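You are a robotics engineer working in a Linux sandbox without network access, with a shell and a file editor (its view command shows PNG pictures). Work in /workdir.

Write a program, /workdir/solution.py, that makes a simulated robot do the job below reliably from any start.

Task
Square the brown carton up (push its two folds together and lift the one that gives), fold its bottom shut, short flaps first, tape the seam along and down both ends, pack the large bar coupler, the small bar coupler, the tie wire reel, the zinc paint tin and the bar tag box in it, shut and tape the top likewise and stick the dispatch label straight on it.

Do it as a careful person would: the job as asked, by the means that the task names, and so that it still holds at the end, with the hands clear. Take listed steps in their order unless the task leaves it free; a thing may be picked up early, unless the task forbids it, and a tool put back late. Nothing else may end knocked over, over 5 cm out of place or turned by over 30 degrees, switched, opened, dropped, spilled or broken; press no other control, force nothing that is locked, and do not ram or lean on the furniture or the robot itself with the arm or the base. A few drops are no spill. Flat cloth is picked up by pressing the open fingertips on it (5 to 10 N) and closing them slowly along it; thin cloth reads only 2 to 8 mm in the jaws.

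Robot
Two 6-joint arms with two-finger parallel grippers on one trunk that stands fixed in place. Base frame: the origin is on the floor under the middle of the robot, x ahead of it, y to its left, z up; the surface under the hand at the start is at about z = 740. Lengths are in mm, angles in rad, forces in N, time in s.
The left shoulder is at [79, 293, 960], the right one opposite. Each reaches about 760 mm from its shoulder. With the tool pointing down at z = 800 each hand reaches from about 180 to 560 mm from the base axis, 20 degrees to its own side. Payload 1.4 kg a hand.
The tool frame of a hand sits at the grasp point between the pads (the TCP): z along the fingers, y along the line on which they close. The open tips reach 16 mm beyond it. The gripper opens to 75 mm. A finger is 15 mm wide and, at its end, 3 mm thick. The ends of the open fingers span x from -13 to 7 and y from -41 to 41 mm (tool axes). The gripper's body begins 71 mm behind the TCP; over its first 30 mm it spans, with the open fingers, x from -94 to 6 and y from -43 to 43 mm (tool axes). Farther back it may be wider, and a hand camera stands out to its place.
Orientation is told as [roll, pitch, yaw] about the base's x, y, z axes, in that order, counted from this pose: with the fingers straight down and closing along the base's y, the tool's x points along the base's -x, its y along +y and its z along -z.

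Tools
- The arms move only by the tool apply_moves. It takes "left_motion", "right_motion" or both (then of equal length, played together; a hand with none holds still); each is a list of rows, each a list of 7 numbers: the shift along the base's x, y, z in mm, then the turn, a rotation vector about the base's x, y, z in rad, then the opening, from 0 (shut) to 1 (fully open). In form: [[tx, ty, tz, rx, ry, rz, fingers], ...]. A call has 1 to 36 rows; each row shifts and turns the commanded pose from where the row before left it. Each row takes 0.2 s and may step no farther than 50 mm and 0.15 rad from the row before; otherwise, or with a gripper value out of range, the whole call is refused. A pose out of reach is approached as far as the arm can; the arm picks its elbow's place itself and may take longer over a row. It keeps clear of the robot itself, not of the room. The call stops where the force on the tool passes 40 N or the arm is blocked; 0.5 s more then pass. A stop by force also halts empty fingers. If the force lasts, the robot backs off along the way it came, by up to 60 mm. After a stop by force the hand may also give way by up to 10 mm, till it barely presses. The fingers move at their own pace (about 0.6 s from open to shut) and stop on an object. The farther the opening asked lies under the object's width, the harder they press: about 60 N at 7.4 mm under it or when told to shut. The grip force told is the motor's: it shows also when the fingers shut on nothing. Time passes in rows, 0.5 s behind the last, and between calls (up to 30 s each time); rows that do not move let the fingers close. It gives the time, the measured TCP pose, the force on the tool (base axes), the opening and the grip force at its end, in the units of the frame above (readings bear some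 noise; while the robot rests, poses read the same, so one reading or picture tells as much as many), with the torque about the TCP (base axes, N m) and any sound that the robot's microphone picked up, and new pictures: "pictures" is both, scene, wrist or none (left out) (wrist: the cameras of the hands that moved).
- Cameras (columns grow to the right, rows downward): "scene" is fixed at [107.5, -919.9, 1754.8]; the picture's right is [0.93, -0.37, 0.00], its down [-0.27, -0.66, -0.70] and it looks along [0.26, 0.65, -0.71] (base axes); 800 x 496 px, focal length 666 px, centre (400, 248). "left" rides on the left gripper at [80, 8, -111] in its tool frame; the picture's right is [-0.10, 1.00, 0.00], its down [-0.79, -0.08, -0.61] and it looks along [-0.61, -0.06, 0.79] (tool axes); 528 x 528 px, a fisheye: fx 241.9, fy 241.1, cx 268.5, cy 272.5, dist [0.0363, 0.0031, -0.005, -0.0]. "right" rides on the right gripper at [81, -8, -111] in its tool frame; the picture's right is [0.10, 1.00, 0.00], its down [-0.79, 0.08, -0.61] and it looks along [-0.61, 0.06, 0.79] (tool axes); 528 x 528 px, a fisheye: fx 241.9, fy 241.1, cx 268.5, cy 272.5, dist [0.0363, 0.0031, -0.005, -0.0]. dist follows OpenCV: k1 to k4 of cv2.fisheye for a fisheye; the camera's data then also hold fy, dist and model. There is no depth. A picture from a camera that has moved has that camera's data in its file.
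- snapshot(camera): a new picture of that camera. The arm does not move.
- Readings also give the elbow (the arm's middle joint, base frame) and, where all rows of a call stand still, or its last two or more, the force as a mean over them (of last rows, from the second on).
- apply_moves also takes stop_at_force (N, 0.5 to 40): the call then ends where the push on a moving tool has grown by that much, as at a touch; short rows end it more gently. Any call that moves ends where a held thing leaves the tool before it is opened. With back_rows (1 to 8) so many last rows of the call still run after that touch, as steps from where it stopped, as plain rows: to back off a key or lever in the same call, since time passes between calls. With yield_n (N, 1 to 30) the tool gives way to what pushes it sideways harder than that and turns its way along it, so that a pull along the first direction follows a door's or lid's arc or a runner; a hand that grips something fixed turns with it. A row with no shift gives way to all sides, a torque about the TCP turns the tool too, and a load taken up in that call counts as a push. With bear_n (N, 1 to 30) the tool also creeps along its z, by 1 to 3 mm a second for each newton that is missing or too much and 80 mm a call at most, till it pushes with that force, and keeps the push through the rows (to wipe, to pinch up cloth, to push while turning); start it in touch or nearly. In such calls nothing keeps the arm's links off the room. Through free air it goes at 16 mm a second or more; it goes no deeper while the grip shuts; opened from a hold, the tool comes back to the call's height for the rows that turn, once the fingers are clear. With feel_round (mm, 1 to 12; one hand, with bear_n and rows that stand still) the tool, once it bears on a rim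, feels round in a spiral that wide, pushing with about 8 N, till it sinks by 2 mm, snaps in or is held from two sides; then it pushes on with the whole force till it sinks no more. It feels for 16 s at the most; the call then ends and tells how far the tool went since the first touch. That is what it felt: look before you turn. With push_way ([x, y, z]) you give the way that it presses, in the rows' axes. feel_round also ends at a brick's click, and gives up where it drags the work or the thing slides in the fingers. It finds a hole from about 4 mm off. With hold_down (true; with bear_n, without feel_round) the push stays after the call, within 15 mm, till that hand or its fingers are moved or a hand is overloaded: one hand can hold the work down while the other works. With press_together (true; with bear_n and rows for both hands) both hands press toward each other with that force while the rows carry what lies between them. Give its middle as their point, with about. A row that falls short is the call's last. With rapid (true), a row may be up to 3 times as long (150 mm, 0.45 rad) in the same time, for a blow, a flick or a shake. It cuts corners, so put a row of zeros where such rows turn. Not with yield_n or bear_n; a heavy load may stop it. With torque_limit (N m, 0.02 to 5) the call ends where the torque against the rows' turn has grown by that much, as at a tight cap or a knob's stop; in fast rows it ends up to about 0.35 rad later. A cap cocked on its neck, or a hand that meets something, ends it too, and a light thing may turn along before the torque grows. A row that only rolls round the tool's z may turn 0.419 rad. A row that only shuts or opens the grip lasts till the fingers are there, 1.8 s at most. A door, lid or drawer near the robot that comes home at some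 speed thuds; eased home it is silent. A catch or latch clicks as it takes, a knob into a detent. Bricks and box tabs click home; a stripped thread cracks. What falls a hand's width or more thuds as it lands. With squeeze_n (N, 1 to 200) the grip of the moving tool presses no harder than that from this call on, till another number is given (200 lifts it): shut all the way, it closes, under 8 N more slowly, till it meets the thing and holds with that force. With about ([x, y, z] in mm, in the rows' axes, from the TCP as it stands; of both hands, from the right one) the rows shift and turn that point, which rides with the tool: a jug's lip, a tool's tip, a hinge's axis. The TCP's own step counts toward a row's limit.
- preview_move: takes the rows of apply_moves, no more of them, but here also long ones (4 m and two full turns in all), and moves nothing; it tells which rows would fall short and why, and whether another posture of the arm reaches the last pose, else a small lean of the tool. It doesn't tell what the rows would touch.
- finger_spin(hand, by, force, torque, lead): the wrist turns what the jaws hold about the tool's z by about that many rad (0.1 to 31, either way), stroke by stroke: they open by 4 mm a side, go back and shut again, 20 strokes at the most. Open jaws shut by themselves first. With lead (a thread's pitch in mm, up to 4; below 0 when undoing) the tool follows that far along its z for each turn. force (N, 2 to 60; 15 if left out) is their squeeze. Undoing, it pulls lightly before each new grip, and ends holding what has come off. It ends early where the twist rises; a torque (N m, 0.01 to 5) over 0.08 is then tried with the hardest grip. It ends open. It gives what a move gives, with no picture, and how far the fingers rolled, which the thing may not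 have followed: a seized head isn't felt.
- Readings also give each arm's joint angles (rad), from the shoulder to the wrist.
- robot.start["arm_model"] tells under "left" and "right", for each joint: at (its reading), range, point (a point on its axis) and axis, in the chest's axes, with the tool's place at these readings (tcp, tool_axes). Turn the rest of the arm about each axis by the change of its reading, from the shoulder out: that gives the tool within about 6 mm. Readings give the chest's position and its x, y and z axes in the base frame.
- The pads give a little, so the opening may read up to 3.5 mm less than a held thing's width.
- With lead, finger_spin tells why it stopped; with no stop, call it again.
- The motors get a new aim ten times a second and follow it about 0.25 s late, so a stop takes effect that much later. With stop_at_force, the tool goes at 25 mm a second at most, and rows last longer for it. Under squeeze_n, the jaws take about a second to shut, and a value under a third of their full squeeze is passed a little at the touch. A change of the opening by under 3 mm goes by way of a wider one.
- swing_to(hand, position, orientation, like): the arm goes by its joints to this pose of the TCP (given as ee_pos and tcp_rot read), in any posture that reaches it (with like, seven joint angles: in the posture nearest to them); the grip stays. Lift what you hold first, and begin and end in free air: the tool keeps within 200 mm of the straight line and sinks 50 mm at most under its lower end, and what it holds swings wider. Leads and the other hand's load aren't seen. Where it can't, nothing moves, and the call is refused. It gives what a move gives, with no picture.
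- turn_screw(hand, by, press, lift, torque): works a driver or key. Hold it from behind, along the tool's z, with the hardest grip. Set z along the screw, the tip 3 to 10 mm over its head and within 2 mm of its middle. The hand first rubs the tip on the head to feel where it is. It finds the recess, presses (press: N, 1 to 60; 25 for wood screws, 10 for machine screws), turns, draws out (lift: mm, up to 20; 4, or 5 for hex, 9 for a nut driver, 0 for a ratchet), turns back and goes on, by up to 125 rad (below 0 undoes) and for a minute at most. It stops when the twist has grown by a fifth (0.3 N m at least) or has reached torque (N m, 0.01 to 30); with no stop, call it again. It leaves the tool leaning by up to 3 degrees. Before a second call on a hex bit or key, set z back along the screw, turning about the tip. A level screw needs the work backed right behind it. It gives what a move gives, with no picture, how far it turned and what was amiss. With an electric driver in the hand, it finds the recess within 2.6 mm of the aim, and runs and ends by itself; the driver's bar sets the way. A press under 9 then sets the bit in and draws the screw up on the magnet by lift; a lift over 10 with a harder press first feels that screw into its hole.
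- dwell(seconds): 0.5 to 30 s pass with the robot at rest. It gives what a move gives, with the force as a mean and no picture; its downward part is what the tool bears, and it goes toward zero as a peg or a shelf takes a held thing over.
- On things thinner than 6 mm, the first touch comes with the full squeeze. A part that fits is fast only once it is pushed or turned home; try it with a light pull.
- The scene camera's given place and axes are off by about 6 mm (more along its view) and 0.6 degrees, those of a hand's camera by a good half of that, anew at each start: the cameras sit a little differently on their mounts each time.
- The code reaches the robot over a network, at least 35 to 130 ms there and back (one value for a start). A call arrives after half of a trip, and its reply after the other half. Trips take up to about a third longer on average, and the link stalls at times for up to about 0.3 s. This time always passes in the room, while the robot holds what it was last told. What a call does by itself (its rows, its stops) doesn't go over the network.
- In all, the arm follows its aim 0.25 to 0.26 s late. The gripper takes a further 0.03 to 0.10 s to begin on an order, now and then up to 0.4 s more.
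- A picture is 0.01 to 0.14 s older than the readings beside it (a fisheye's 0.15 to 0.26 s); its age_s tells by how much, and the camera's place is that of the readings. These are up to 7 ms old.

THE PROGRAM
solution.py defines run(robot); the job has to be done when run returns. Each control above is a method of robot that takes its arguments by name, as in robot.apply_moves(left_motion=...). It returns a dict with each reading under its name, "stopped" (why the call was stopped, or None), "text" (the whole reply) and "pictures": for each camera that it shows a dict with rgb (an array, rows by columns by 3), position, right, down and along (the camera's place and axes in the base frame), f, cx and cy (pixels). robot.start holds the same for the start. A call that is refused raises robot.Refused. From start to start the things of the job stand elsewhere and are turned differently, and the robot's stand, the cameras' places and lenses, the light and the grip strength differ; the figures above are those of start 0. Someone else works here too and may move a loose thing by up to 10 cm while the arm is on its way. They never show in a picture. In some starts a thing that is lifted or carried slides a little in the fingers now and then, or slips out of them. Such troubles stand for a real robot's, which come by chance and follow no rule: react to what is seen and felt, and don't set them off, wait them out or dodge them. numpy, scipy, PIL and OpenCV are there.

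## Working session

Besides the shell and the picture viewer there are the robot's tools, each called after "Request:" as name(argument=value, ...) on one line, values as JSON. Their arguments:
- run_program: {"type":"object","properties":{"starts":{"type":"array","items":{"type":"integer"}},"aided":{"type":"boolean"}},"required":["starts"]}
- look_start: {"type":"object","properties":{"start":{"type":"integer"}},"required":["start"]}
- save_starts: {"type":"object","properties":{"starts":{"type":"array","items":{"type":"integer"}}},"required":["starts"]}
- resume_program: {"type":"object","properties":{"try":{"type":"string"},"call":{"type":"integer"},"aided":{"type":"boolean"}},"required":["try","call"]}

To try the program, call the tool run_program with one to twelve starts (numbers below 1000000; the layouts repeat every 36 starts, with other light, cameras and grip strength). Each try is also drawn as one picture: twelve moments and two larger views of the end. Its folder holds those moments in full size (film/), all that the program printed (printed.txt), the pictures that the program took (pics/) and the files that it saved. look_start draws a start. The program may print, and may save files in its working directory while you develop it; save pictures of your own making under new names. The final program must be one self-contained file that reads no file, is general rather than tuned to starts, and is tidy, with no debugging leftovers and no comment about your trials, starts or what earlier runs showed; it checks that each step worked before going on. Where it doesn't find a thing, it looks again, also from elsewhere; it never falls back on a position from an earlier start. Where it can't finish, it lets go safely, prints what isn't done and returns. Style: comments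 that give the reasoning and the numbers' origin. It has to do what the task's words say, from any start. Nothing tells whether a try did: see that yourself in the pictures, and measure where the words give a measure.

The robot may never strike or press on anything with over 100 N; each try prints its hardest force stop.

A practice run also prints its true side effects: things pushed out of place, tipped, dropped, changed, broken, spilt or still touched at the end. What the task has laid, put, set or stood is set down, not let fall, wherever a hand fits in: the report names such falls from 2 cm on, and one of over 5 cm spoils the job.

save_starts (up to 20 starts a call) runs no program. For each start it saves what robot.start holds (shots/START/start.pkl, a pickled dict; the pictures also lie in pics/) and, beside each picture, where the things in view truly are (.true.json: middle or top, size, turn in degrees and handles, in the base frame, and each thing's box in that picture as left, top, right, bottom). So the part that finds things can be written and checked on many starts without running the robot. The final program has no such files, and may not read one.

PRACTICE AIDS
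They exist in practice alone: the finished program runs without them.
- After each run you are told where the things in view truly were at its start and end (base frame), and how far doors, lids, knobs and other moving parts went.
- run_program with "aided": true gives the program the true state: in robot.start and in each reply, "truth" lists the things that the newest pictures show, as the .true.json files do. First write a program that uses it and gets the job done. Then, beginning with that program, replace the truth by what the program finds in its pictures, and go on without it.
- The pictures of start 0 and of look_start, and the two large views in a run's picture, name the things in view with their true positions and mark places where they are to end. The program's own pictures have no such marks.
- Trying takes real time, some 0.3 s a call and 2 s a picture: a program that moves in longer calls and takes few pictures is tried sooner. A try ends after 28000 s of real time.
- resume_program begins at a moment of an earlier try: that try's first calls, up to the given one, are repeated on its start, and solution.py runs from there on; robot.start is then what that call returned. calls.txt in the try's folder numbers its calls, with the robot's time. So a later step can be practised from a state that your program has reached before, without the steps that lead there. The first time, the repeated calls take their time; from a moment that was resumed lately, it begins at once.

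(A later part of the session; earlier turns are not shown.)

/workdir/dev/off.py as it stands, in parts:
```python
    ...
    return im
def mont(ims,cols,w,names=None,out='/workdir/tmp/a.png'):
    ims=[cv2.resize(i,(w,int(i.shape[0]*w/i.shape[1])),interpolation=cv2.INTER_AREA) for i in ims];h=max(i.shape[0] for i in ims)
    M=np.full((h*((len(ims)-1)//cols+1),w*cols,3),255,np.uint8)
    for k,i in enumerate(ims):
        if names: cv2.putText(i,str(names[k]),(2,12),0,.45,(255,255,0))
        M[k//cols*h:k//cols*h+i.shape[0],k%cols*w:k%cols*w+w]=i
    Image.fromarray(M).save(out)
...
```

Request:
run_program(starts=[52,64,65,36,37,38])

```text
start 52: the program ran to its end; ended at 1647 s after 818 calls; force stops 0; side effects: wk tin was dropped, not set down; zinc paint tin was let fall 17 cm into its place; picture: runs/090_start52/film.png
truly, at the start (base frame, mm): large bar coupler middle [389.0, 222.0, 756.0], turned 117.0 degrees; brown carton inside top [465.0, -145.0, 828.0], turned -90.0 degrees; small bar coupler middle [512.0, 241.0, 753.0], turned 137.0 degrees; tie wire reel middle [694.0, -44.0, 755.0], turned -109.0 degrees; zinc paint tin middle [548.0, 68.0, 760.0], turned -15.0 degrees; bar tag box middle [632.0, 194.0, 755.0], turned 104.0 degrees; dispatch label middle [655.0, 70.0, 815.0], turned -90.0 degrees; brown carton left bottom flap middle [420.0, -110.0, 749.0], turned to 0.0 degrees (shut 90.0, open 0.0); brown carton front bottom flap middle [416.0, -145.0, 742.0], turned to 0.0 degrees (shut 90.0, open 0.0); brown carton left wall middle [510.0, -110.0, 749.0], turned to 2.0 degrees (shut 90.0, open 0.0); brown carton back bottom flap middle [416.0, -315.0, 752.0], turned to 0.0 degrees (shut 90.0, open 0.0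); brown carton back wall middle [510.0, -315.0, 752.0], turned to 178.0 degrees (shut 90.0, open 0.0); brown carton left top flap middle [600.0, -110.0, 749.0], turned to 0.0 degrees (shut 90.0, open 0.0); brown carton front top flap middle [604.0, -145.0, 742.0], turned to 0.0 degrees (shut 90.0, open 0.0); brown carton back top flap middle [604.0, -315.0, 752.0], turned to 0.0 degrees (shut 90.0, open 0.0); label feeder middle [681.0, 70.0, 777.0], turned -90.0 degrees
truly, at the end (base frame, mm): brown carton middle [548.0, -129.0, 792.0], turned -87.0 degrees; dispatch label middle [655.0, 70.0, 815.0], turned -90.0 degrees; brown carton right top flap middle [467.0, -209.0, 839.0], turned to 90.0 degrees (shut 90.0, open 0.0); brown carton back top flap middle [417.0, -130.0, 843.0], turned to 90.3 degrees (shut 90.0, open 0.0)
truly, parts that move: brown carton left bottom flap turns from 90 (shut) to 0 (open) degrees: 0 at the start, 0 to 164.3 on the way, 89.7 at the end; brown carton front bottom flap turns from 90 (shut) to 0 (open) degrees: 0 at the start, -1.5 to 90.3 on the way, 90 at the end; brown carton left wall turns from 90 (shut) to 0 (open) degrees: 2 at the start, 2 to 134.9 on the way, 92.1 at the end; brown carton back bottom flap turns from 90 (shut) to 0 (open) degrees: 0 at the start, -1.7 to 90.3 on the way, 90 at the end; brown carton back wall turns from 90 (shut) to 0 (open) degrees: 178 at the start, 45.1 to 178 on the way, 87.9 at the end; brown carton left top flap turns from 90 (shut) to 0 (open) degrees: 0 at the start, -0.9 to 163.7 on the way, 90 at the end; brown carton front top flap turns from 90 (shut) to 0 (open) degrees: 0 at the start, 0 to 90.3 on the way, 90.2 at the end; brown carton back top flap turns from 90 (shut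) to 0 (open) degrees: 0 at the start, -0.4 to 90.3 on the way, 90.3 at the end
pack the small bar coupler: the small bar coupler has slipped out of the fingers
pack the zinc paint tin: the zinc paint tin has slipped out of the fingers
fold the top in: the long flap has not passed the short ones
fold the top in: the long flap has not passed the short ones
fold the top in: the long flap has not passed the short ones
tape the top: there is no tape on the left end
tape the top: there is no tape on the left end
tape the top: the tape gun has slipped out of the fingers
tape the top: neither hand can get at the tape gun
tape the top: neither hand can get at the tape gun
tape the top: neither hand can get at the tape gun
tape the top: neither hand can get at the tape gun
tape the top: neither hand can get at the tape gun
Not done: tape the top; lay the label on; press the label down

start 64: the program ran to its end; ended at 1076 s after 560 calls; force stops 0; side effects: none; picture: runs/090_start64/film.png
truly, at the start (base frame, mm): large bar coupler middle [549.0, 44.0, 756.0], turned 98.0 degrees; brown carton inside top [465.0, -145.0, 828.0], turned -90.0 degrees; small bar coupler middle [352.0, 221.0, 753.0], turned 33.0 degrees; tie wire reel middle [686.0, -37.0, 755.0], turned -177.0 degrees; zinc paint tin middle [645.0, 239.0, 760.0], turned -82.0 degrees; bar tag box middle [532.0, 242.0, 755.0], turned 145.0 degrees; dispatch label middle [655.0, 70.0, 815.0], turned -90.0 degrees; brown carton front bottom flap middle [416.0, -145.0, 742.0], turned to 0.0 degrees (shut 90.0, open 0.0); brown carton left bottom flap middle [420.0, -110.0, 749.0], turned to 0.0 degrees (shut 90.0, open 0.0); brown carton back bottom flap middle [416.0, -315.0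, 752.0], turned to 0.0 degrees (shut 90.0, open 0.0); brown carton left wall middle [510.0, -110.0, 749.0], turned to 2.0 degrees (shut 90.0, open 0.0); brown carton back wall middle [510.0, -315.0, 752.0], turned to 178.0 degrees (shut 90.0, open 0.0); brown carton left top flap middle [600.0, -110.0, 749.0], turned to 0.0 degrees (shut 90.0, open 0.0); brown carton front top flap middle [604.0, -145.0, 742.0], turned to 0.0 degrees (shut 90.0, open 0.0); brown carton back top flap middle [604.0, -315.0, 752.0], turned to 0.0 degrees (shut 90.0, open 0.0)
truly, at the end (base frame, mm): brown carton middle [525.0, -125.0, 792.0], turned -81.0 degrees; dispatch label middle [398.0, -144.0, 845.0], turned -171.0 degrees; brown carton right top flap middle [451.0, -216.0, 839.0], turned to 89.9 degrees (shut 90.0, open 0.0); brown carton back top flap middle [396.0, -145.0, 843.0], turned to 90.1 degrees (shut 90.0, open 0.0)
truly, parts that move: brown carton front bottom flap turns from 90 (shut) to 0 (open) degrees: 0 at the start, 0 to 90.3 on the way, 90 at the end; brown carton left bottom flap turns from 90 (shut) to 0 (open) degrees: 0 at the start, 0 to 164.1 on the way, 89.7 at the end; brown carton back bottom flap turns from 90 (shut) to 0 (open) degrees: 0 at the start, 0 to 90.3 on the way, 90 at the end; brown carton left wall turns from 90 (shut) to 0 (open) degrees: 2 at the start, 2 to 135 on the way, 89.5 at the end; brown carton back wall turns from 90 (shut) to 0 (open) degrees: 178 at the start, 45 to 178 on the way, 90.5 at the end; brown carton left top flap turns from 90 (shut) to 0 (open) degrees: 0 at the start, 0 to 163.5 on the way, 89.9 at the end; brown carton front top flap turns from 90 (shut) to 0 (open) degrees: 0 at the start, 0 to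 90.3 on the way, 90.1 at the end; brown carton back top flap turns from 90 (shut) to 0 (open) degrees: 0 at the start, -0.1 to 90.3 on the way, 90.1 at the end
All done.

start 65: the program ran to its end; ended at 1130 s after 588 calls; force stops 0; side effects: none; picture: runs/090_start65/film.png
truly, at the start (base frame, mm): brown carton middle [529.0, -210.0, 742.0], turned -68.0 degrees; large bar coupler middle [466.0, 48.0, 756.0], turned 42.0 degrees; brown carton inside top [487.0, -227.0, 828.0], turned -68.0 degrees; small bar coupler middle [410.0, 271.0, 753.0], turned -39.0 degrees; tie wire reel middle [377.0, -55.0, 755.0], turned -8.0 degrees; zinc paint tin middle [414.0, 167.0, 760.0], turned -91.0 degrees; bar tag box middle [537.0, 201.0, 755.0], turned 108.0 degrees; dispatch label middle [586.0, 14.0, 815.0], turned -94.0 degrees; brown carton left bottom flap middle [432.0, -211.0, 749.0], turned to 0.0 degrees (shut 90.0, open 0.0); brown carton front bottom flap middle [442.0, -245.0, 742.0], turned to 0.0 degrees (shut 90.0, open 0.0); brown carton left wall middle [516.0, -178.0, 749.0], turned to 2.0 degrees (shut 90.0, open 0.0); brown carton left top flap middle [599.0, -144.0, 749.0], turned to 0.0 degrees (shut 90.0, open 0.0); brown carton front top flap middle [616.0, -175.0, 742.0], turned to 0.0 degrees (shut 90.0, open 0.0); label feeder middle [612.0, 12.0, 777.0], turned -94.0 degrees; brown carton back bottom flap middle [505.0, -403.0, 752.0], turned to 0.0 degrees (shut 90.0, open 0.0)
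truly, at the end (base frame, mm): brown carton middle [517.0, -128.0, 792.0], turned -82.0 degrees; dispatch label middle [390.0, -144.0, 845.0], turned -173.0 degrees; brown carton right top flap middle [441.0, -218.0, 839.0], turned to 89.9 degrees (shut 90.0, open 0.0); brown carton back top flap middle [387.0, -146.0, 843.0], turned to 90.1 degrees (shut 90.0, open 0.0); brown carton front top flap middle [474.0, -134.0, 843.0], turned to 90.1 degrees (shut 90.0, open 0.0)
truly, parts that move: brown carton left bottom flap turns from 90 (shut) to 0 (open) degrees: 0 at the start, 0 to 163.1 on the way, 89.7 at the end; brown carton front bottom flap turns from 90 (shut) to 0 (open) degrees: 0 at the start, -3.5 to 90.3 on the way, 90 at the end; brown carton left wall turns from 90 (shut) to 0 (open) degrees: 2 at the start, 2 to 135 on the way, 89.6 at the end; brown carton left top flap turns from 90 (shut) to 0 (open) degrees: 0 at the start, 0 to 162.9 on the way, 89.9 at the end; brown carton front top flap turns from 90 (shut) to 0 (open) degrees: 0 at the start, 0 to 90.3 on the way, 90.1 at the end; brown carton back bottom flap turns from 90 (shut) to 0 (open) degrees: 0 at the start, -3.4 to 90.3 on the way, 90 at the end; brown carton right bottom flap turns from 90 (shut) to 0 (open) degrees: -0 at the start, -0 to 164.5 on the way, 89.7 at the end; brown carton back wall turns from 90 (shut) to 0 (open) degrees: 178 at the start, 45 to 178 on the way, 90.4 at the end
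tape the bottom: the tape gun has slipped out of the fingers
pack the small bar coupler: the fingers have missed the small bar coupler
All done.

start 36: the program ran to its end; ended at 1330 s after 647 calls; force stops 0; side effects: none; picture: runs/090_start36/film.png
truly, at the start (base frame, mm): brown carton middle [412.0, -123.0, 742.0], turned -85.0 degrees; large bar coupler middle [316.0, 50.0, 756.0], turned 179.0 degrees; brown carton inside top [367.0, -127.0, 828.0], turned -85.0 degrees; small bar coupler middle [349.0, 333.0, 753.0], turned -74.0 degrees; tie wire reel middle [401.0, 97.0, 755.0], turned 152.0 degrees; zinc paint tin middle [352.0, 212.0, 760.0], turned 169.0 degrees; bar tag box middle [441.0, 320.0, 755.0], turned -104.0 degrees; dispatch label middle [542.0, 159.0, 815.0], turned -112.0 degrees; brown carton left bottom flap middle [319.0, -96.0, 749.0], turned to 0.0 degrees (shut 90.0, open 0.0); brown carton front bottom flap middle [318.0, -131.0, 742.0], turned to 0.0 degrees (shut 90.0, open 0.0); brown carton left wall middle [409.0, -88.0, 749.0], turned to 2.0 degrees (shut 90.0, open 0.0); brown carton left top flap middle [498.0, -81.0, 749.0], turned to 0.0 degrees (shut 90.0, open 0.0); brown carton front top flap middle [505.0, -116.0, 742.0], turned to 0.0 degrees (shut 90.0, open 0.0); brown carton back bottom flap middle [332.0, -301.0, 752.0], turned to 0.0 degrees (shut 90.0, open 0.0); brown carton back wall middle [426.0, -293.0, 752.0], turned to 178.0 degrees (shut 90.0, open 0.0); brown carton back top flap middle [519.0, -285.0, 752.0], turned to 0.0 degrees (shut 90.0, open 0.0)
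truly, at the end (base frame, mm): brown carton middle [536.0, -131.0, 792.0], turned -86.0 degrees; dispatch label middle [409.0, -143.0, 845.0], turned -176.0 degrees; brown carton right top flap middle [455.0, -217.0, 839.0], turned to 89.9 degrees (shut 90.0, open 0.0); brown carton back top flap middle [406.0, -143.0, 843.0], turned to 90.2 degrees (shut 90.0, open 0.0); brown carton front top flap middle [493.0, -135.0, 843.0], turned to 90.1 degrees (shut 90.0, open 0.0)
truly, parts that move: brown carton left bottom flap turns from 90 (shut) to 0 (open) degrees: 0 at the start, 0 to 163.6 on the way, 89.7 at the end; brown carton front bottom flap turns from 90 (shut) to 0 (open) degrees: 0 at the start, -2 to 90.3 on the way, 90 at the end; brown carton left wall turns from 90 (shut) to 0 (open) degrees: 2 at the start, 2 to 134 on the way, 89.3 at the end; brown carton left top flap turns from 90 (shut) to 0 (open) degrees: 0 at the start, 0 to 164.1 on the way, 89.9 at the end; brown carton front top flap turns from 90 (shut) to 0 (open) degrees: 0 at the start, 0 to 90.3 on the way, 90.1 at the end; brown carton back bottom flap turns from 90 (shut) to 0 (open) degrees: 0 at the start, -1.8 to 90.3 on the way, 90 at the end; brown carton back wall turns from 90 (shut) to 0 (open) degrees: 178 at the start, 46 to 178 on the way, 90.7 at the end; brown carton back top flap turns from 90 (shut) to 0 (open) degrees: 0 at the start, -0.1 to 90.3 on the way, 90.2 at the end
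tape the top: the tape gun has slipped out of the fingers
tape the top: the tape gun has slipped out of the fingers
tape the top: the tape gun has slipped out of the fingers
All done.

start 37: the program ran to its end; ended at 1375 s after 629 calls; force stops 0; side effects: none; picture: runs/090_start37/film.png
truly, at the start (base frame, mm): brown carton middle [360.0, -145.0, 742.0], turned -90.0 degrees; large bar coupler middle [269.0, 209.0, 756.0], turned -13.0 degrees; brown carton inside top [315.0, -145.0, 828.0], turned -90.0 degrees; small bar coupler middle [284.0, 15.0, 753.0], turned 34.0 degrees; tie wire reel middle [209.0, 97.0, 755.0], turned 84.0 degrees; zinc paint tin middle [369.0, 62.0, 760.0], turned -11.0 degrees; bar tag box middle [432.0, 258.0, 755.0], turned -26.0 degrees; dispatch label middle [505.0, 70.0, 815.0], turned -90.0 degrees; brown carton left bottom flap middle [270.0, -110.0, 749.0], turned to 0.0 degrees (shut 90.0, open 0.0); brown carton front bottom flap middle [266.0, -145.0, 742.0], turned to 0.0 degrees (shut 90.0, open 0.0); brown carton left wall middle [360.0, -110.0, 749.0], turned to 2.0 degrees (shut 90.0, open 0.0); brown carton back bottom flap middle [266.0, -315.0, 752.0], turned to 0.0 degrees (shut 90.0, open 0.0); brown carton back wall middle [360.0, -315.0, 752.0], turned to 178.0 degrees (shut 90.0, open 0.0); brown carton left top flap middle [450.0, -110.0, 749.0], turned to 0.0 degrees (shut 90.0, open 0.0); brown carton front top flap middle [454.0, -145.0, 742.0], turned to 0.0 degrees (shut 90.0, open 0.0); brown carton back top flap middle [454.0, -315.0, 752.0], turned to 0.0 degrees (shut 90.0, open 0.0)
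truly, at the end (base frame, mm): brown carton middle [513.0, -117.0, 792.0], turned -79.0 degrees; dispatch label middle [386.0, -140.0, 845.0], turned -168.0 degrees; brown carton right top flap middle [444.0, -211.0, 839.0], turned to 89.8 degrees (shut 90.0, open 0.0); brown carton back top flap middle [385.0, -142.0, 843.0], turned to 90.1 degrees (shut 90.0, open 0.0); brown carton front top flap middle [471.0, -125.0, 843.0], turned to 90.1 degrees (shut 90.0, open 0.0)
truly, parts that move: brown carton left bottom flap turns from 90 (shut) to 0 (open) degrees: 0 at the start, 0 to 163.3 on the way, 89.7 at the end; brown carton front bottom flap turns from 90 (shut) to 0 (open) degrees: 0 at the start, -8.2 to 90.3 on the way, 90 at the end; brown carton left wall turns from 90 (shut) to 0 (open) degrees: 2 at the start, 2 to 133.4 on the way, 90.1 at the end; brown carton back bottom flap turns from 90 (shut) to 0 (open) degrees: 0 at the start, -9.1 to 90.3 on the way, 90 at the end; brown carton back wall turns from 90 (shut) to 0 (open) degrees: 178 at the start, 46.6 to 178 on the way, 89.9 at the end; brown carton left top flap turns from 90 (shut) to 0 (open) degrees: 0 at the start, 0 to 164.4 on the way, 89.8 at the end; brown carton front top flap turns from 90 (shut) to 0 (open) degrees: 0 at the start, 0 to 90.3 on the way, 90.1 at the end; brown carton back top flap turns from 90 (shut) to 0 (open) degrees: 0 at the start, 0 to 90.3 on the way, 90.1 at the end
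tape the bottom: there is no tape on the left end
tape the top: stopped in row 12 (left hand): the arm was blocked (hand on something outside); the commanded pose is now the measured one
tape the top: stopped in row 12 (left hand): the arm was blocked (hand on something outside); the commanded pose is now the measured one
tape the top: the gun is not back in its place
tape the top: stopped in row 12 (left hand): the arm was blocked (hand on something outside); the commanded pose is now the measured one
All done.

start 38: the program ran to its end; ended at 915 s after 433 calls; force stops 0; side effects: none; picture: runs/090_start38/film.png
truly, at the start (base frame, mm): brown carton middle [410.0, -145.0, 742.0], turned -90.0 degrees; large bar coupler middle [311.0, 214.0, 756.0], turned -173.0 degrees; brown carton inside top [365.0, -145.0, 828.0], turned -90.0 degrees; small bar coupler middle [423.0, 61.0, 753.0], turned 125.0 degrees; tie wire reel middle [285.0, 31.0, 755.0], turned -175.0 degrees; zinc paint tin middle [405.0, 250.0, 760.0], turned 73.0 degrees; bar tag box middle [418.0, 147.0, 755.0], turned -172.0 degrees; dispatch label middle [555.0, 70.0, 815.0], turned -90.0 degrees; brown carton left bottom flap middle [320.0, -110.0, 749.0], turned to 0.0 degrees (shut 90.0, open 0.0); brown carton front bottom flap middle [316.0, -145.0, 742.0], turned to 0.0 degrees (shut 90.0, open 0.0); brown carton left wall middle [410.0, -110.0, 749.0], turned to 2.0 degrees (shut 90.0, open 0.0); brown carton back bottom flap middle [316.0, -315.0, 752.0], turned to 0.0 degrees (shut 90.0, open 0.0); label feeder middle [581.0, 70.0, 777.0], turned -90.0 degrees; brown carton left top flap middle [500.0, -110.0, 749.0], turned to 0.0 degrees (shut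 90.0, open 0.0); brown carton front top flap middle [504.0, -145.0, 742.0], turned to 0.0 degrees (shut 90.0, open 0.0); brown carton back wall middle [410.0, -315.0, 752.0], turned to 178.0 degrees (shut 90.0, open 0.0)
truly, at the end (base frame, mm): brown carton middle [552.0, -129.0, 792.0], turned -86.0 degrees; dispatch label middle [424.0, -137.0, 845.0], turned -175.0 degrees; brown carton right top flap middle [471.0, -214.0, 839.0], turned to 89.9 degrees (shut 90.0, open 0.0); brown carton back top flap middle [422.0, -140.0, 843.0], turned to 90.2 degrees (shut 90.0, open 0.0)
truly, parts that move: brown carton left bottom flap turns from 90 (shut) to 0 (open) degrees: 0 at the start, 0 to 163.5 on the way, 89.7 at the end; brown carton front bottom flap turns from 90 (shut) to 0 (open) degrees: 0 at the start, -5.5 to 90.3 on the way, 90 at the end; brown carton left wall turns from 90 (shut) to 0 (open) degrees: 2 at the start, 2 to 133.5 on the way, 89.4 at the end; brown carton back bottom flap turns from 90 (shut) to 0 (open) degrees: 0 at the start, -5.7 to 90.3 on the way, 90 at the end; brown carton left top flap turns from 90 (shut) to 0 (open) degrees: 0 at the start, 0 to 163.6 on the way, 89.9 at the end; brown carton front top flap turns from 90 (shut) to 0 (open) degrees: 0 at the start, -0.8 to 90.3 on the way, 90.1 at the end; brown carton back wall turns from 90 (shut) to 0 (open) degrees: 178 at the start, 46.5 to 178 on the way, 90.6 at the end; brown carton right bottom flap turns from 90 (shut) to 0 (open) degrees: -0 at the start, -0 to 164.2 on the way, 89.7 at the end
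All done.
```

View /workdir/runs/090_start52/film.png

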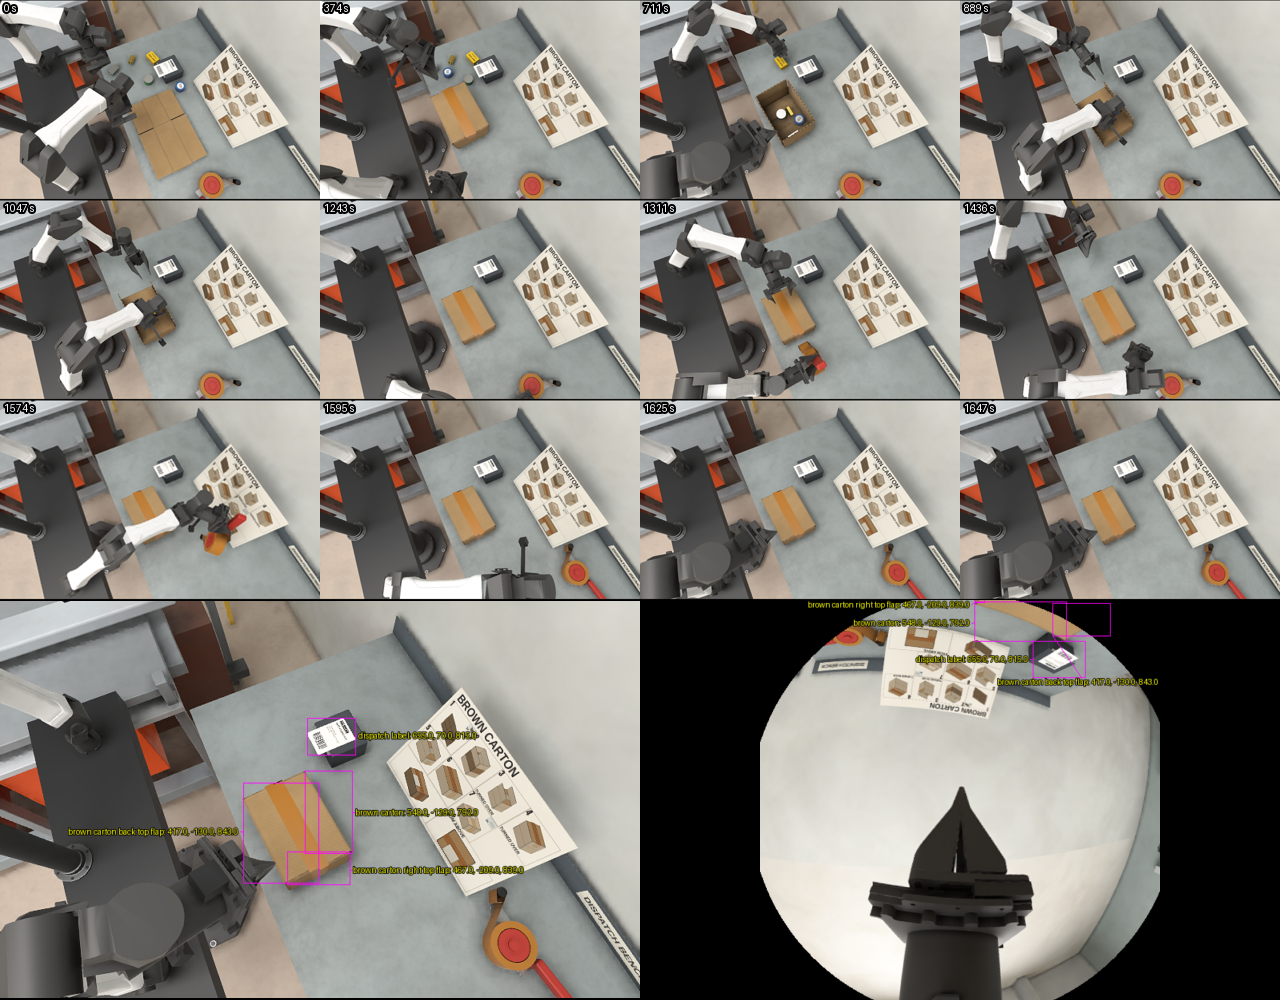

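```bash
cd /workdir; ls runs/090_start52 runs/090_start52/film; ls runs/090_start52/pics | grep png | tr '\n' ' '; head -c 600 runs/090_start52/calls.txt; grep -n -i "stop\|left the\|thud" runs/090_start52/calls.txt | cut -c1-250 | head -20; cat src/68_pack.py
```

```text
runs/090_start52:
calls.txt
film
film.png
pics
printed.txt
solution.py

runs/090_start52/film:
00_0s.png
01_374s.png
02_711s.png
03_889s.png
04_1047s.png
05_1243s.png
06_1311s.png
07_1436s.png
08_1574s.png
09_1595s.png
10_1625s.png
11_1647s.png
000_left.png 000_right.png 000_scene.png 001_scene.png 002_left.png 003_right.png 005_left.png 006_right.png 009_left.png 010_right.png 012_left.png 013_right.png 016_left.png 017_right.png 018_scene.png 020_left.png 021_right.png 024_left.png 025_right.png 027_left.png 028_right.png 031_left.png 032_right.png 034_left.png 035_right.png 038_left.png 039_right.png 040_scene.png 045_right.png 064_left.png 065_right.png 066_scene.png 083_left.png 084_right.png 085_scene.png 088_left.png 089_right.png 090_scene.png 097_left.png 098_right.png 099_scene.png 102_left.png 103_right.png 104_scene.png 111_left.png 112_scene.png 121_left.png 122_right.png 123_scene.png 125_left.png 126_scene.png 134_left.png 135_right.png 136_scene.png 138_right.png 153_right.png 163_left.png 164_scene.png 165_right.png 201_right.png 215_right.png 216_scene.png 217_scene.png 219_right.png 220_scene.png 222_left.png 223_scene.png 225_left.png 226_scene.png 228_left.png 229_right.png 230_scene.png 236_left.png 237_right.png 238_scene.png 240_left.png 241_right.png 242_scene.png 247_left.png 248_right.png 249_scene.png 252_left.png 268_right.png 276_right.png 277_scene.png 283_right.png 286_left.png 298_left.png 299_right.png 300_scene.png 302_left.png 303_scene.png 304_scene.png 305_left.png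 306_right.png 308_left.png 309_scene.png 311_left.png 312_scene.png 315_right.png 321_right.png 322_scene.png 328_right.png 331_left.png 346_right.png 352_right.png 353_scene.png 360_right.png 363_left.png 377_right.png 386_left.png 387_right.png 388_scene.png 391_left.png 392_scene.png 393_scene.png 394_left.png 395_right.png 397_right.png 398_scene.png 400_left.png 401_scene.png 403_left.png 404_scene.png 407_left.png 409_scene.png 410_left.png 411_right.png 413_left.png 414_scene.png 416_left.png 417_scene.png 419_left.png 433_right.png 440_right.png 441_scene.png 446_right.png 448_left.png 449_right.png 450_scene.png 456_left.png 457_scene.png 465_left.png 466_right.png 467_scene.png 469_left.png 470_scene.png 475_left.png 476_right.png 477_scene.png 479_left.png 480_right.png 481_scene.png 483_left.png 484_scene.png 491_left.png 492_scene.png 500_left.png 501_right.png 502_scene.png 504_left.png 505_scene.png 510_left.png 511_right.png 512_scene.png 514_left.png 515_right.png 516_scene.png 518_left.png 519_scene.png 526_left.png 527_scene.png 535_left.png 536_right.png 537_scene.png 541_left.png 542_right.png 543_scene.png 545_left.png 546_right.png 547_scene.png 554_left.png 555_right.png 556_scene.png 558_left.png 559_right.png 560_scene.png 566_left.png 567_scene.png 575_left.png 576_right.png 577_scene.png 579_left.png 580_scene.png 587_left.png 588_right.png 589_scene.png 591_right.png 606_right.png 613_left.png 614_scene.png 615_right.png 645_right.png 656_right.png 657_scene.png 658_scene.png 660_right.png 661_scene.png 663_left.png 664_scene.png 666_left.png 667_scene.png 669_left.png 670_scene.png 672_left.png 673_scene.png 676_left.png 677_right.png 678_scene.png 680_right.png 692_right.png 699_left.png 700_scene.png 701_right.png 732_right.png 745_right.png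 746_scene.png 747_scene.png 749_right.png 750_scene.png 752_left.png 753_scene.png 755_left.png 756_scene.png 758_left.png 759_scene.png 761_left.png 762_scene.png 765_left.png 766_right.png 767_scene.png 769_right.png 782_right.png 791_left.png 792_scene.png 793_right.png 824_left.png 825_right.png 826_scene.png 827_scene.png 828_left.png 829_right.png 831_right.png 832_scene.png 834_right.png 835_scene.png 839_left.png 840_right.png 841_scene.png 844_left.png 845_right.png 846_scene.png 848_left.png 849_right.png 850_scene.png 853_left.png 854_right.png 855_scene.png 1 0.1 s snapshot
2 0.2 s snapshot
3 0.4 s snapshot
4 4.2 s apply_moves
5 4.3 s snapshot
6 4.5 s snapshot
7 7.6 s apply_moves
8 7.7 s snapshot
9 7.8 s snapshot
10 11.8 s apply_moves
11 11.9 s snapshot
12 12.1 s snapshot
13 16.2 s apply_moves
14 16.3 s snapshot
15 16.4 s snapshot
16 16.6 s snapshot
17 20.9 s apply_moves
18 21.1 s snapshot
19 21.2 s snapshot
20 25.3 s apply_moves
21 25.4 s snapshot
22 25.5 s snapshot
23 27.8 s apply_moves
24 27.9 s snapshot
25 28.1 s snapshot
26 31.1 s apply_moves
27 31.2 s snapshot
28 31.4 s snapshot
29 34.0 s apply_moves
30 34.1 s snapshot
31 34.2 s snapshot
32# ---------------------------------------------------------------------------------------------
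# Packing
# ---------------------------------------------------------------------------------------------

# Between the upright flaps the hand has little room, and the left end must stay free for the short
# flap there to be bent down. This layout leaves the most room by the shapes of hand and goods.
# For each good: the turn of the grip (see at_good) and the choice for `stowing`.
SLOTS = {LARGE: (90, vec(-14, -97, 0, 91, 36, -2, 3, 8)),
         SMALL: (0, vec(35, 24, 0, 91, -4, -15, -12, -8)),
         REEL: (0, vec(50, -43, 0, 129, 20, -10, -10, 2)),
         TIN: (0, vec(-20, -50, 0, 89, 18, -2, 4, 10)),
         TAGS: (0, vec(-19, 13, 0, 90, -9, 0, 1, 16))}
HANDOVER = 360, 90  # the middle of what both hands reach from above
# Heights and tilts on the way in: high up, the wrist cannot bend far enough to point straight down.
SHAFT = (215, 20), (170, 10), (120, 0), (45, 0)


def grip_width(good, turn):
    return good.size[0 if turn > 45 else 1]


def at_good(good, turn, pitch, lean=0.0, play=20.0):
    """The open fingers around a good, their tips 5 mm above its foot. At a `turn` of 0 they close
    across it, at 90 on its ends. `pitch` tilts the hand alone, `lean` the good with it. Tilted back
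    by more than 48 degrees, the hand grips higher up, as its camera would meet the bench."""
    width, height = grip_width(good, turn), good.size[2]
    axes = rz(good.yaw + turn) @ rx(lean) @ ry(pitch) @ DOWNWARD
    at = vec(-2.5, 0, TIP[2] - min(height / 2 - 5, 15) / cos(pitch))
    return Aim(vec(good.x, good.y, good.foot + (height * cos(lean) + width * abs(sin(lean))) / 2),
               axes, min(width + play, FULL_GAP), at=at + 2.4 * min(pitch + 48, 0) * UP @ axes)


def fetching_way(good, turn, pitch, spin=0.0):
    aim = at_good(good.changed((0, 0, spin)), turn, pitch)
    shaft = [(80, 0)] if good.foot < FLOOR else SHAFT[:-1]
    return [raised(aim, *each) for each in (*shaft, (good.size[2] + 3, 0), (0, 0))]


def raised(aim, z, tilt):
    return aim.shifted(z * UP).but(axes=ry(-tilt) @ aim.axes)


def spins(good):
    """The turns about the upright after which a good looks the same."""
    return [(spin,) for spin in range(0, 360, 15 if good.round else 180)]


def all_grips(good):
    both = good.name in (LARGE, SMALL) and good.lie == FLAT
    return itertools.product((0, 90) if both else (0,), (-54, *range(-48, 37, 12)))


def fetching_room(rig, arm, goods, grip, gone=()):
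    """For each of these places of a good, the room that the hand has to take or leave it there."""
    ways = [fetching_way(good, *grip, *spin) for good in goods for spin in spins(good)]
    return rig.rate(arm, ways, ignore=(goods[0].name, "carton lower", *gone), touch=("bench",),
                    beside=[PARKED[rig.other(arm).name]]).reshape(len(goods), -1).max(1)


def best_room(rig, arm, good, gone=()):
    return max(fetching_room(rig, arm, [good], grip, gone)[0] for grip in all_grips(good))


def fetch(rig, arm, name, grip, least=-3):
    def way(_, spin):
        return fetching_way(rig.things[name], *grip, spin)

    park(rig, rig.other(arm))
    spin, = line_up(rig, partial(locate, rig, name), way, spins(rig.things[name]), [arm], least=least,
                    ignore=(name, "carton lower"), touch=("bench",))[arm]
    good, aims = rig.things[name], way(arm, spin)
    held = Frame(aims[-1].at, aims[-1].axes.T @ rz(good.yaw + spin))
    take(rig, arm, name, grip_width(good, grip[0]), held, aims[1:], *aims[-3::-1])


def free_places(rig, good, margin=50):
    """Places for a good, so far from the bench's edge and with room for the fingers around it."""
    points = np.array(list(itertools.product(range(180, 600, 20), range(-160, 500, 20), [BENCH + 15])))
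    room = np.min([shape.distance(points) for shape in rig.obstacles((good.name,))], 0)
    return [replace(good, x=x, y=y, foot=BENCH)
            for x, y, _ in points[(room > 58) & (rig.bench.distance(points) < -margin)]]


def leave(rig, arm):
    """Set the held good down on the bench, as near to the left hand as there is room."""
    held = arm.load.frame

    def way(place):
        aim = Aim(place.frame.origin, place.frame.axes @ held.axes.T, min(arm.gap + 20, FULL_GAP),
                  at=held.origin)
        return [aim.shifted(80 * UP), aim.shifted(35 * UP), aim]

    places = [(replace(place, yaw=yaw),) for place in free_places(rig, arm.load.thing)[::3]
              for yaw in range(0, 360, 30)]
    place, = rig.best(arm, way, places,
                      lambda place: norm((place.frame.origin - rig.left.aim.point)[:2]) / 20,
                      touch=("bench",))
    rig.travel({arm: way(place)[0].but(gap=0)}, pace=0.7)
    put(rig, arm, place, way(place), way(place)[:1])


def shift(rig, arm, places, merits):
    """Move a good to the best of the places that the hand can. It returns whether it could."""
    free_up(rig, places[0].name, partial(best_room, rig, arm))
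    good, options = rig.things[places[0].name], []
    for grip in all_grips(good):
        here = fetching_room(rig, arm, [good], grip)[0]
        if here > 2:
            room = np.minimum(here, fetching_room(rig, arm, places, grip))
            scores = np.where(room > 2, room + merits - abs(grip[1]) / 12 - grip[0] / 45, -np.inf)
            options.append((scores.max(), scores.argmax(), grip))
    score, index, grip = max(options, default=(-np.inf, 0, 0))
    if score == -np.inf:
        return False
    print("  shift", good.name, grip, I([places[index].x, places[index].y, places[index].yaw, score]))  # DEV
    fetch(rig, arm, good.name, grip)
    place = replace(places[index], lie=arm.load.thing.lie)  # as it was seen from close by
    way = partial(fetching_way, place, *grip)
    aims = way(*rig.best(arm, way, spins(place), least=-5, touch=("bench",)))
    rig.travel({arm: aims[0].but(gap=0)}, pace=0.7)
    put(rig, arm, place, aims, aims[:1])
    return True


def make_room(rig, room, *wanted):
    """Put goods aside, away from the carton and from the `wanted` places of things, for as long as
    they keep room(goods taken as gone) below zero."""
    for _ in GOODS:
        if room(()) >= 0 or room([good.name for good in rig.loose]) < room(()) + 1:
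            return
        zone = [prism for thing in (rig.carton, *wanted) for prism in thing.prisms()]

        def distance(good):
            return min(prism.distance(good.frame.origin) for prism in zone)

        good = max(rig.loose, key=lambda good: room((good.name,)) - distance(good) / 100)
        places = sorted((place for place in free_places(rig, good)
                         if place.y > 110 and distance(place) > 100), key=partial(apart, good))
        places = [place.changed((0, 0, turn)) for place in places[:60:2]
                  for turn in (0, -45, 45, 90)[:1 if good.round else 4]]
        if not (places and shift(rig, rig.left, places, vec(*[-apart(good, p) / 20 for p in places]))):
            raise Setback(f"the {good.name} is in the way")


def gather(rig):
    """Bring over what only the right hand reaches, while the carton is flat and not in its way.
    As there is no later chance, the soft arm may brush what lies beside it."""
    for good in rig.loose:
        room, grip = max((fetching_room(rig, rig.right, [good], grip)[0], grip) for grip in all_grips(good))
        if best_room(rig, rig.left, good, GOODS) < -20 and room > -8:
            fetch(rig, rig.right, good.name, grip, -10)
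            leave(rig, rig.right)


def stowing(carton, good, choice):
    """The good in its place, and the ways down and up again. It comes down a little beside its
    place, where there is more room, and goes the rest just above the floor."""
    x, y, z, heading, pitch, lean, *beside = choice
    turn, (x, y, _) = SLOTS[good.name][0] * (good.lie == FLAT), carton.ground(x, y, 0)
    good = replace(good, x=x, y=y, yaw=carton.yaw + heading - turn, foot=FLOOR + z)
    aim, step = at_good(good, turn, pitch, lean, play=8), carton.ground.axes @ vec(*beside, 0)
    shaft = [raised(aim.shifted(step), max(high - z, 45), tilt) for high, tilt in SHAFT]
    return (good, [*shaft, aim.shifted(step + 6 * UP), aim.shifted(4 * UP), aim],
            [aim.shifted(33 * UP), *shaft[::-1]])


def plan_stowing(rig, good):
    """Suit a good's slot to where the carton and the other goods are. If a fallen good has taken
    the slot, this one goes on top of that."""
    carton, right = rig.carton, rig.right
    others = [shape for shape in rig.obstacles(("carton lower", "carton upper"))
              if shape.distance(carton.frame.origin) < 150]
    rules = {"touch": ("bench",), "beside": False}

    def rooms(choices):
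        goods, downs, ups = zip(*[stowing(carton, good, choice) for choice in choices])
        hulls = np.array([each.prisms()[0].hull() for each in goods])
        steps = np.array([down[-3].point - down[-1].point for down in downs])
        # Brushing something sideways does no harm, coming down on it does.
        return np.min([
            rig.rate(right, [down[:5] for down in downs], ignore=("carton lower", *GOODS), **rules),
            rig.rate(right, [[down[-3], down[-1], up[0]] for down, up in zip(downs, ups)],
                     ignore=("carton lower",), **rules) + 5,
            flap_room(carton, hulls) - 2,
            *[shape.distance(hulls).min(1) + 6 for shape in others],
            *[shape.distance(hulls + steps[:, None]).min(1) for shape in others]], 0)

    def merits(slot, choices):
        room = rooms(choices)
        return (np.minimum(room, 8) + 0.3 * room
                - np.abs(choices - slot) @ vec(0.4, 0.4, 0, 0.02, 0.1, 0.1, 0, 0))

    for level in sorted({0, *[each.foot + each.size[2] - FLOOR for each in rig.packed]}):
        slot = SLOTS[good.name][1] + np.r_[level * UP, [0] * 5]
        _, choice = rig.hunt(partial(merits, slot), [slot], vec(3, 3, 0, 7, 3, 3, 4, 4),
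                             np.geomspace(1.5, 0.2, 7))
        print("  stow", good.name, I(rooms([choice])), I(choice))  # DEV
        if rooms([choice])[0] > -4:
            return choice
    raise Setback(f"there is no room for the {good.name} in the carton")


def flap_room(carton, hulls):
    """How far goods keep from where the left flap swings."""
    return norm(carton.flap("left", 0).local(hulls)[..., ::2]).min(-1) - FLAP


def pass_on(rig, arm, name, grips):
    """Lay a good where the right hand can take it with one of the grips."""
    make_room(rig, lambda gone: best_room(rig, arm, rig.things[name], gone) - 2.5)
    spot = Thing(name, *HANDOVER, 0)
    for berth, margin in ((0, 50), (0, 35), (75, 35), (115, 25)):
        make_room(rig, lambda gone: min([apart(spot, good) - berth for good in rig.loose
                                         if good.name not in (name, *gone)] + [1]), spot)
        good = rig.things[name]
        places = [replace(place, yaw=yaw)
                  for place in sorted(free_places(rig, good, margin), key=partial(apart, spot))[:40]
                  for yaw in range(0, 180, 180 if good.round else 15)]
        for grip in grips:
            room = fetching_room(rig, rig.right, places, grip)
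            some = np.argsort(-room.round(), kind="stable")[:min((room > 9).sum(), 20 if good.round else 120)]
            if len(some) and shift(rig, arm, [places[i] for i in some], room[some]):
                return
    raise Setback(f"the {name} cannot be passed to the right hand")


def take_up(rig, name):
    """Take a good into the right hand, in the grip that its slot calls for."""
    turn, pitch = SLOTS[name][0] * (rig.things[name].lie == FLAT), SLOTS[name][1][4]
    # Held by its ends, a coupler may be set down on the next of its six flats.
    grips = [(turn, pitch - 60), (turn, pitch)][turn == 0:]
    for _ in range(3):
        good = rig.things[name]
        room = [fetching_room(rig, rig.right, [good], grip)[0] for grip in grips]
        if max(room) > 4:
            break
        inside = good in rig.packed and best_room(rig, rig.right, good) > 2
        pass_on(rig, rig.right if inside or good.y < -60 else rig.left, name, grips)
    fetch(rig, rig.right, name, grips[np.argmax(np.minimum(room, 10))])


def stays(rig, good):
    """A good that has fallen into the carton stays there, unless it is in the way and can be had."""
    return (apart(good, stowing(rig.carton, good, SLOTS[good.name][1])[0]) < 12
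            or all(best_room(rig, arm, good) < 4 for arm in rig.arms))


def pack(rig, name):
    right = rig.right
    if not right.load:
        if rig.things[name] in rig.packed and (rig.attempt > 2 or stays(rig, rig.things[name])):
            return
        put_right(rig)
        take_up(rig, name)
    good = right.load.thing
    slot = plan_stowing(rig, good)
    line_up(rig, partial(locate_carton, rig),
            lambda _: [stowing(rig.carton, good, slot)[1][0].but(gap=0)], [()], [right], least=-4)
    put(rig, right, *stowing(rig.carton, good, plan_stowing(rig, good)))
    # The hand has felt it arrive. Where the camera sees it, too, that tells its place better.
    merit, _, seen = search(rig, look(rig, "right"), rig.things[name], 15)
    if merit > 0.05:
        rig.note(seen)
```

```bash
cd /workdir; cat > dev/pp.py <<'E'
#!/usr/bin/env python3
# pp.py rundir width cols n n n  -> tmp/a.png from pics
import sys,glob,cv2,numpy as np
r,w,c=sys.argv[1],int(sys.argv[2]),int(sys.argv[3]);ims=[]
for n in sys.argv[4:]:
    rr=r
    if ':' in n: rr,n=n.split(':')
    f=glob.glob(f'/workdir/runs/{rr}/pics/{int(n):03d}_*.png')[0];im=cv2.imread(f)
    if 'scene' in f: im=im[:,180:676]
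    im=cv2.resize(im,(w,w),interpolation=cv2.INTER_AREA);cv2.putText(im,f.split('/')[-1][:-4],(3,14),0,0.5,(0,0,255),1);ims.append(im)
while len(ims)%c: ims.append(ims[0]*0)
cv2.imwrite('/workdir/tmp/a.png',np.vstack([np.hstack(ims[i:i+c]) for i in range(0,len(ims),c)]))
E
python3 dev/pp.py 090_start52 330 4 377 387 388 395 397 398 456 457 465 466 467 470; sed -n 1,148p src/64_flaps.py
```

```text
# ---------------------------------------------------------------------------------------------
# Folding the flaps
# ---------------------------------------------------------------------------------------------

LEVER = 62.0  # so far from its crease a flap is handled
ENDS = ("carton left", "carton right", "carton upper left", "carton upper right")
SET = 0.55  # a flap springs back to this share of the angle to which it was bent
PASSED = 17.0  # a long flap that rests further in than this lies over the short ones


def on_short_flap(carton, arm, heading, dip, slant, angle, push=0.0, off=0.0, nearer=6.0):
    """The shut fingertips on the short flap at the arm's end. As the flap goes down the fingers
    get steeper, to stay within `slant` of its normal, and turn their flat side to it."""
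    flap, steep = carton.flap(arm.name, angle), np.clip(angle - slant, dip, 78)
    return Aim(flap(5 + off, nearer * arm.side, LEVER),
               pointing(carton.yaw - arm.side * np.interp(steep, (dip, 62), (heading, 90)), steep),
               force=-push * flap.axes[:, 0])


def short_flap_way(carton, depths, arm, *choice):
    """In to the arm's depth, back out to 100 degrees, and out of the far long flap's way.
    A crease resists most at 60 degrees, and less once it has broken."""
    at = partial(on_short_flap, carton, arm, *choice)
    pushes = (0, 12, 32, 60, 80, 100, 155), (0.5, 3, 5, 6.5, 5.5, 3, 4.6)
    angles = np.r_[np.linspace(0, 100, 11), np.linspace(100, depths[arm.name], 8)[1:]]
    return ([at(0, off=25)] + [at(a, np.interp(a, *pushes)) for a in angles]
            + [at(a, (a - SET * angles[-1]) / 20) for a in angles[:9:-2][1:]]
            + [at(100, 1), at(100, 1, nearer=30)])


SHORT_FLAP_CHOICES = list(itertools.product(range(50, 101, 5), (15, 22, 30, 38), (15, 30, 45, 60, 82)))


def on_long_flap(carton, side, dip, angle, push=0.0, gap=0.0, off=0.0):
    """The left hand's pinch on the left end of a long flap, 28 mm deep. It pushes down, and as the
    crease resists with up to 0.6 N m, it twists, too."""
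    sign = 1 if side == "far" else -1
    point = carton.flap(side, angle)(0, sign * (LENGTH / 2 - 28 + off), LEVER)
    return Aim(point, carton.ground.axes @ ry(-sign * angle) @ pointing(-90, dip), gap, -push * UP,
               torque=-sign * 0.09 * push * min(angle / 60, 1) * carton.ground.axes[:, 1])


def long_flap_way(carton, side, dip, depth):
    at, start = partial(on_long_flap, carton, side, dip), carton.upper[SIDES.index(side)]
    return [at(start, gap=45, off=55), at(start, gap=45),
            *[at(a, 5.5) for a in np.linspace(start, depth, 12)], at(65, 3), at(45),
            at(45, gap=26), at(45, gap=26, off=55)]


# Beyond a depth of 82 degrees the lower finger would meet the end wall.
LONG_FLAP_CHOICES = list(itertools.product(range(-12, 25, 6), (82, 79, 76, 70, 64, 58)))


def flattening_way(carton, side, along, dip):
    """The left hand's shut fingertips press a long flap, which already leans in, down flat."""
    def at(angle, push=0.0, off=0.0):
        flap = carton.flap(side, angle)
        return Aim(flap(6 + off, along if side == "far" else -along, LEVER),
                   pointing(carton.yaw - 90, dip), force=-push * unit(flap.axes[:, 0] + UP))
    start = carton.upper[SIDES.index(side)]
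    return [at(start, off=25).shifted(40 * UP), at(start, off=14),
            *map(at, np.linspace(start, 90, 8), np.linspace(1, 7, 8)), at(70, 2), at(48, off=30)]


FLATTENING_CHOICES = list(itertools.product((30, 45, 60, 75), (35, 40, 45, 50)))


def flattening_cost(along, dip):
    return (along + abs(dip - 45)) / 8


def flatten_long_flap(rig, side):
    def way(_, *choice):
        return flattening_way(rig.carton, side, *choice)

    chosen = line_up(rig, partial(locate_carton, rig), way, FLATTENING_CHOICES, [rig.left],
                     flattening_cost, ignore=("carton",))
    rig.move({rig.left: way(rig.left, *chosen[rig.left])}, 60)
    rig.note(rig.carton.folded(**{side: 90 * SET}))


def fold_long_flap(rig, side):
    left = rig.left

    def way(_, *choice):
        return long_flap_way(rig.carton, side, *choice)

    chosen = line_up(rig, partial(locate_carton, rig), way, LONG_FLAP_CHOICES, [left],
                     lambda dip, depth: abs(dip) / 2 - 2 * depth,
                     ignore=(*ENDS, f"carton {side}", f"carton upper {side}"))
    print("  long", side, chosen[left])  # DEV
    aims = way(left, *chosen[left])
    rig.move({left: aims[:2]})
    rig.grip(left, 0)
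    rig.move({left: aims[2:-4]}, 60)
    peek()  # DEV
    rig.move({left: aims[-4:-2]}, 60)
    rig.grip(left, aims[-1].gap)
    rig.move({left: aims[-1:]})
    rig.note(rig.carton.folded(**{side: SET * chosen[left][1] - 4}))


def fold_in(rig):
    """Fold the short flaps of the upper mouth in, and break the creases of the long ones.

    The long flaps pass the short ones only if these lie level, and so they stay only after being
    bent almost against the wall. Over the goods there is no room for that: there the right hand
    holds its flap down until the first long flap locks it."""
    left, right = rig.arms
    depths = {"left": 155, "right": 120 if rig.packed else 155}
    if max(rig.carton.upper[2:]) > PASSED:
        return
    put_right(rig)

    def way(arm, *choice):
        return short_flap_way(rig.carton, depths, arm, *choice)

    chosen = line_up(rig, partial(locate_carton, rig), way, SHORT_FLAP_CHOICES, rig.arms,
                     lambda heading, dip, slant: (abs(heading - 90) + abs(dip - 30) + slant / 2) / 8,
                     least=-10, ignore=ENDS)
    print("  short", chosen.values())  # DEV
    ways = {arm: way(arm, *chosen[arm]) for arm in rig.arms}
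    rig.maybe = [rig.carton.folded(left=90, right=90)]
    rig.move({arm: ways[arm][:19] for arm in rig.arms}, 45)
    peek()  # DEV
    rig.move({left: ways[left][19:-1], right: ways[right][19:]}, 70)
    rig.move({left: [on_short_flap(rig.carton, left, *chosen[left], a, off=15) for a in (90, 50, 10)]})
    rig.note(rig.carton.folded(left=90, right=90))
    fold_long_flap(rig, "far")
    rig.move({right: [on_short_flap(rig.carton, right, *chosen[right], a, off=15)
                      for a in (90, 50, 10, -10)]})
    if locate_carton(rig, look(rig, "left", "right")).upper[3] < PASSED:
        rig.note(rig.carton.folded(left=0, right=0))
        raise Setback("the long flap has not passed the short ones")


def crease_long_flaps(rig):
    """Bend the long flaps until they stay so low that one open hand spans the gap between them.
    Bending one shoves the short flaps against the other, which may raise that again. The
    fingertips get a flap flatter than the pinch does, but would shove an empty carton away."""
    for enough in (79, 79, 76, 74, 72, 72):
        peek()  # DEV
        angle, side = min(zip(rig.carton.upper[2:], SIDES[2:]))
        if angle > 32 and sum(rig.carton.upper[2:]) > enough:
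            return
        (flatten_long_flap if angle > PASSED and rig.packed else fold_long_flap)(rig, side)
        locate_carton(rig, look(rig, "left", "right"))
    raise Setback("the long flaps keep springing back")
```

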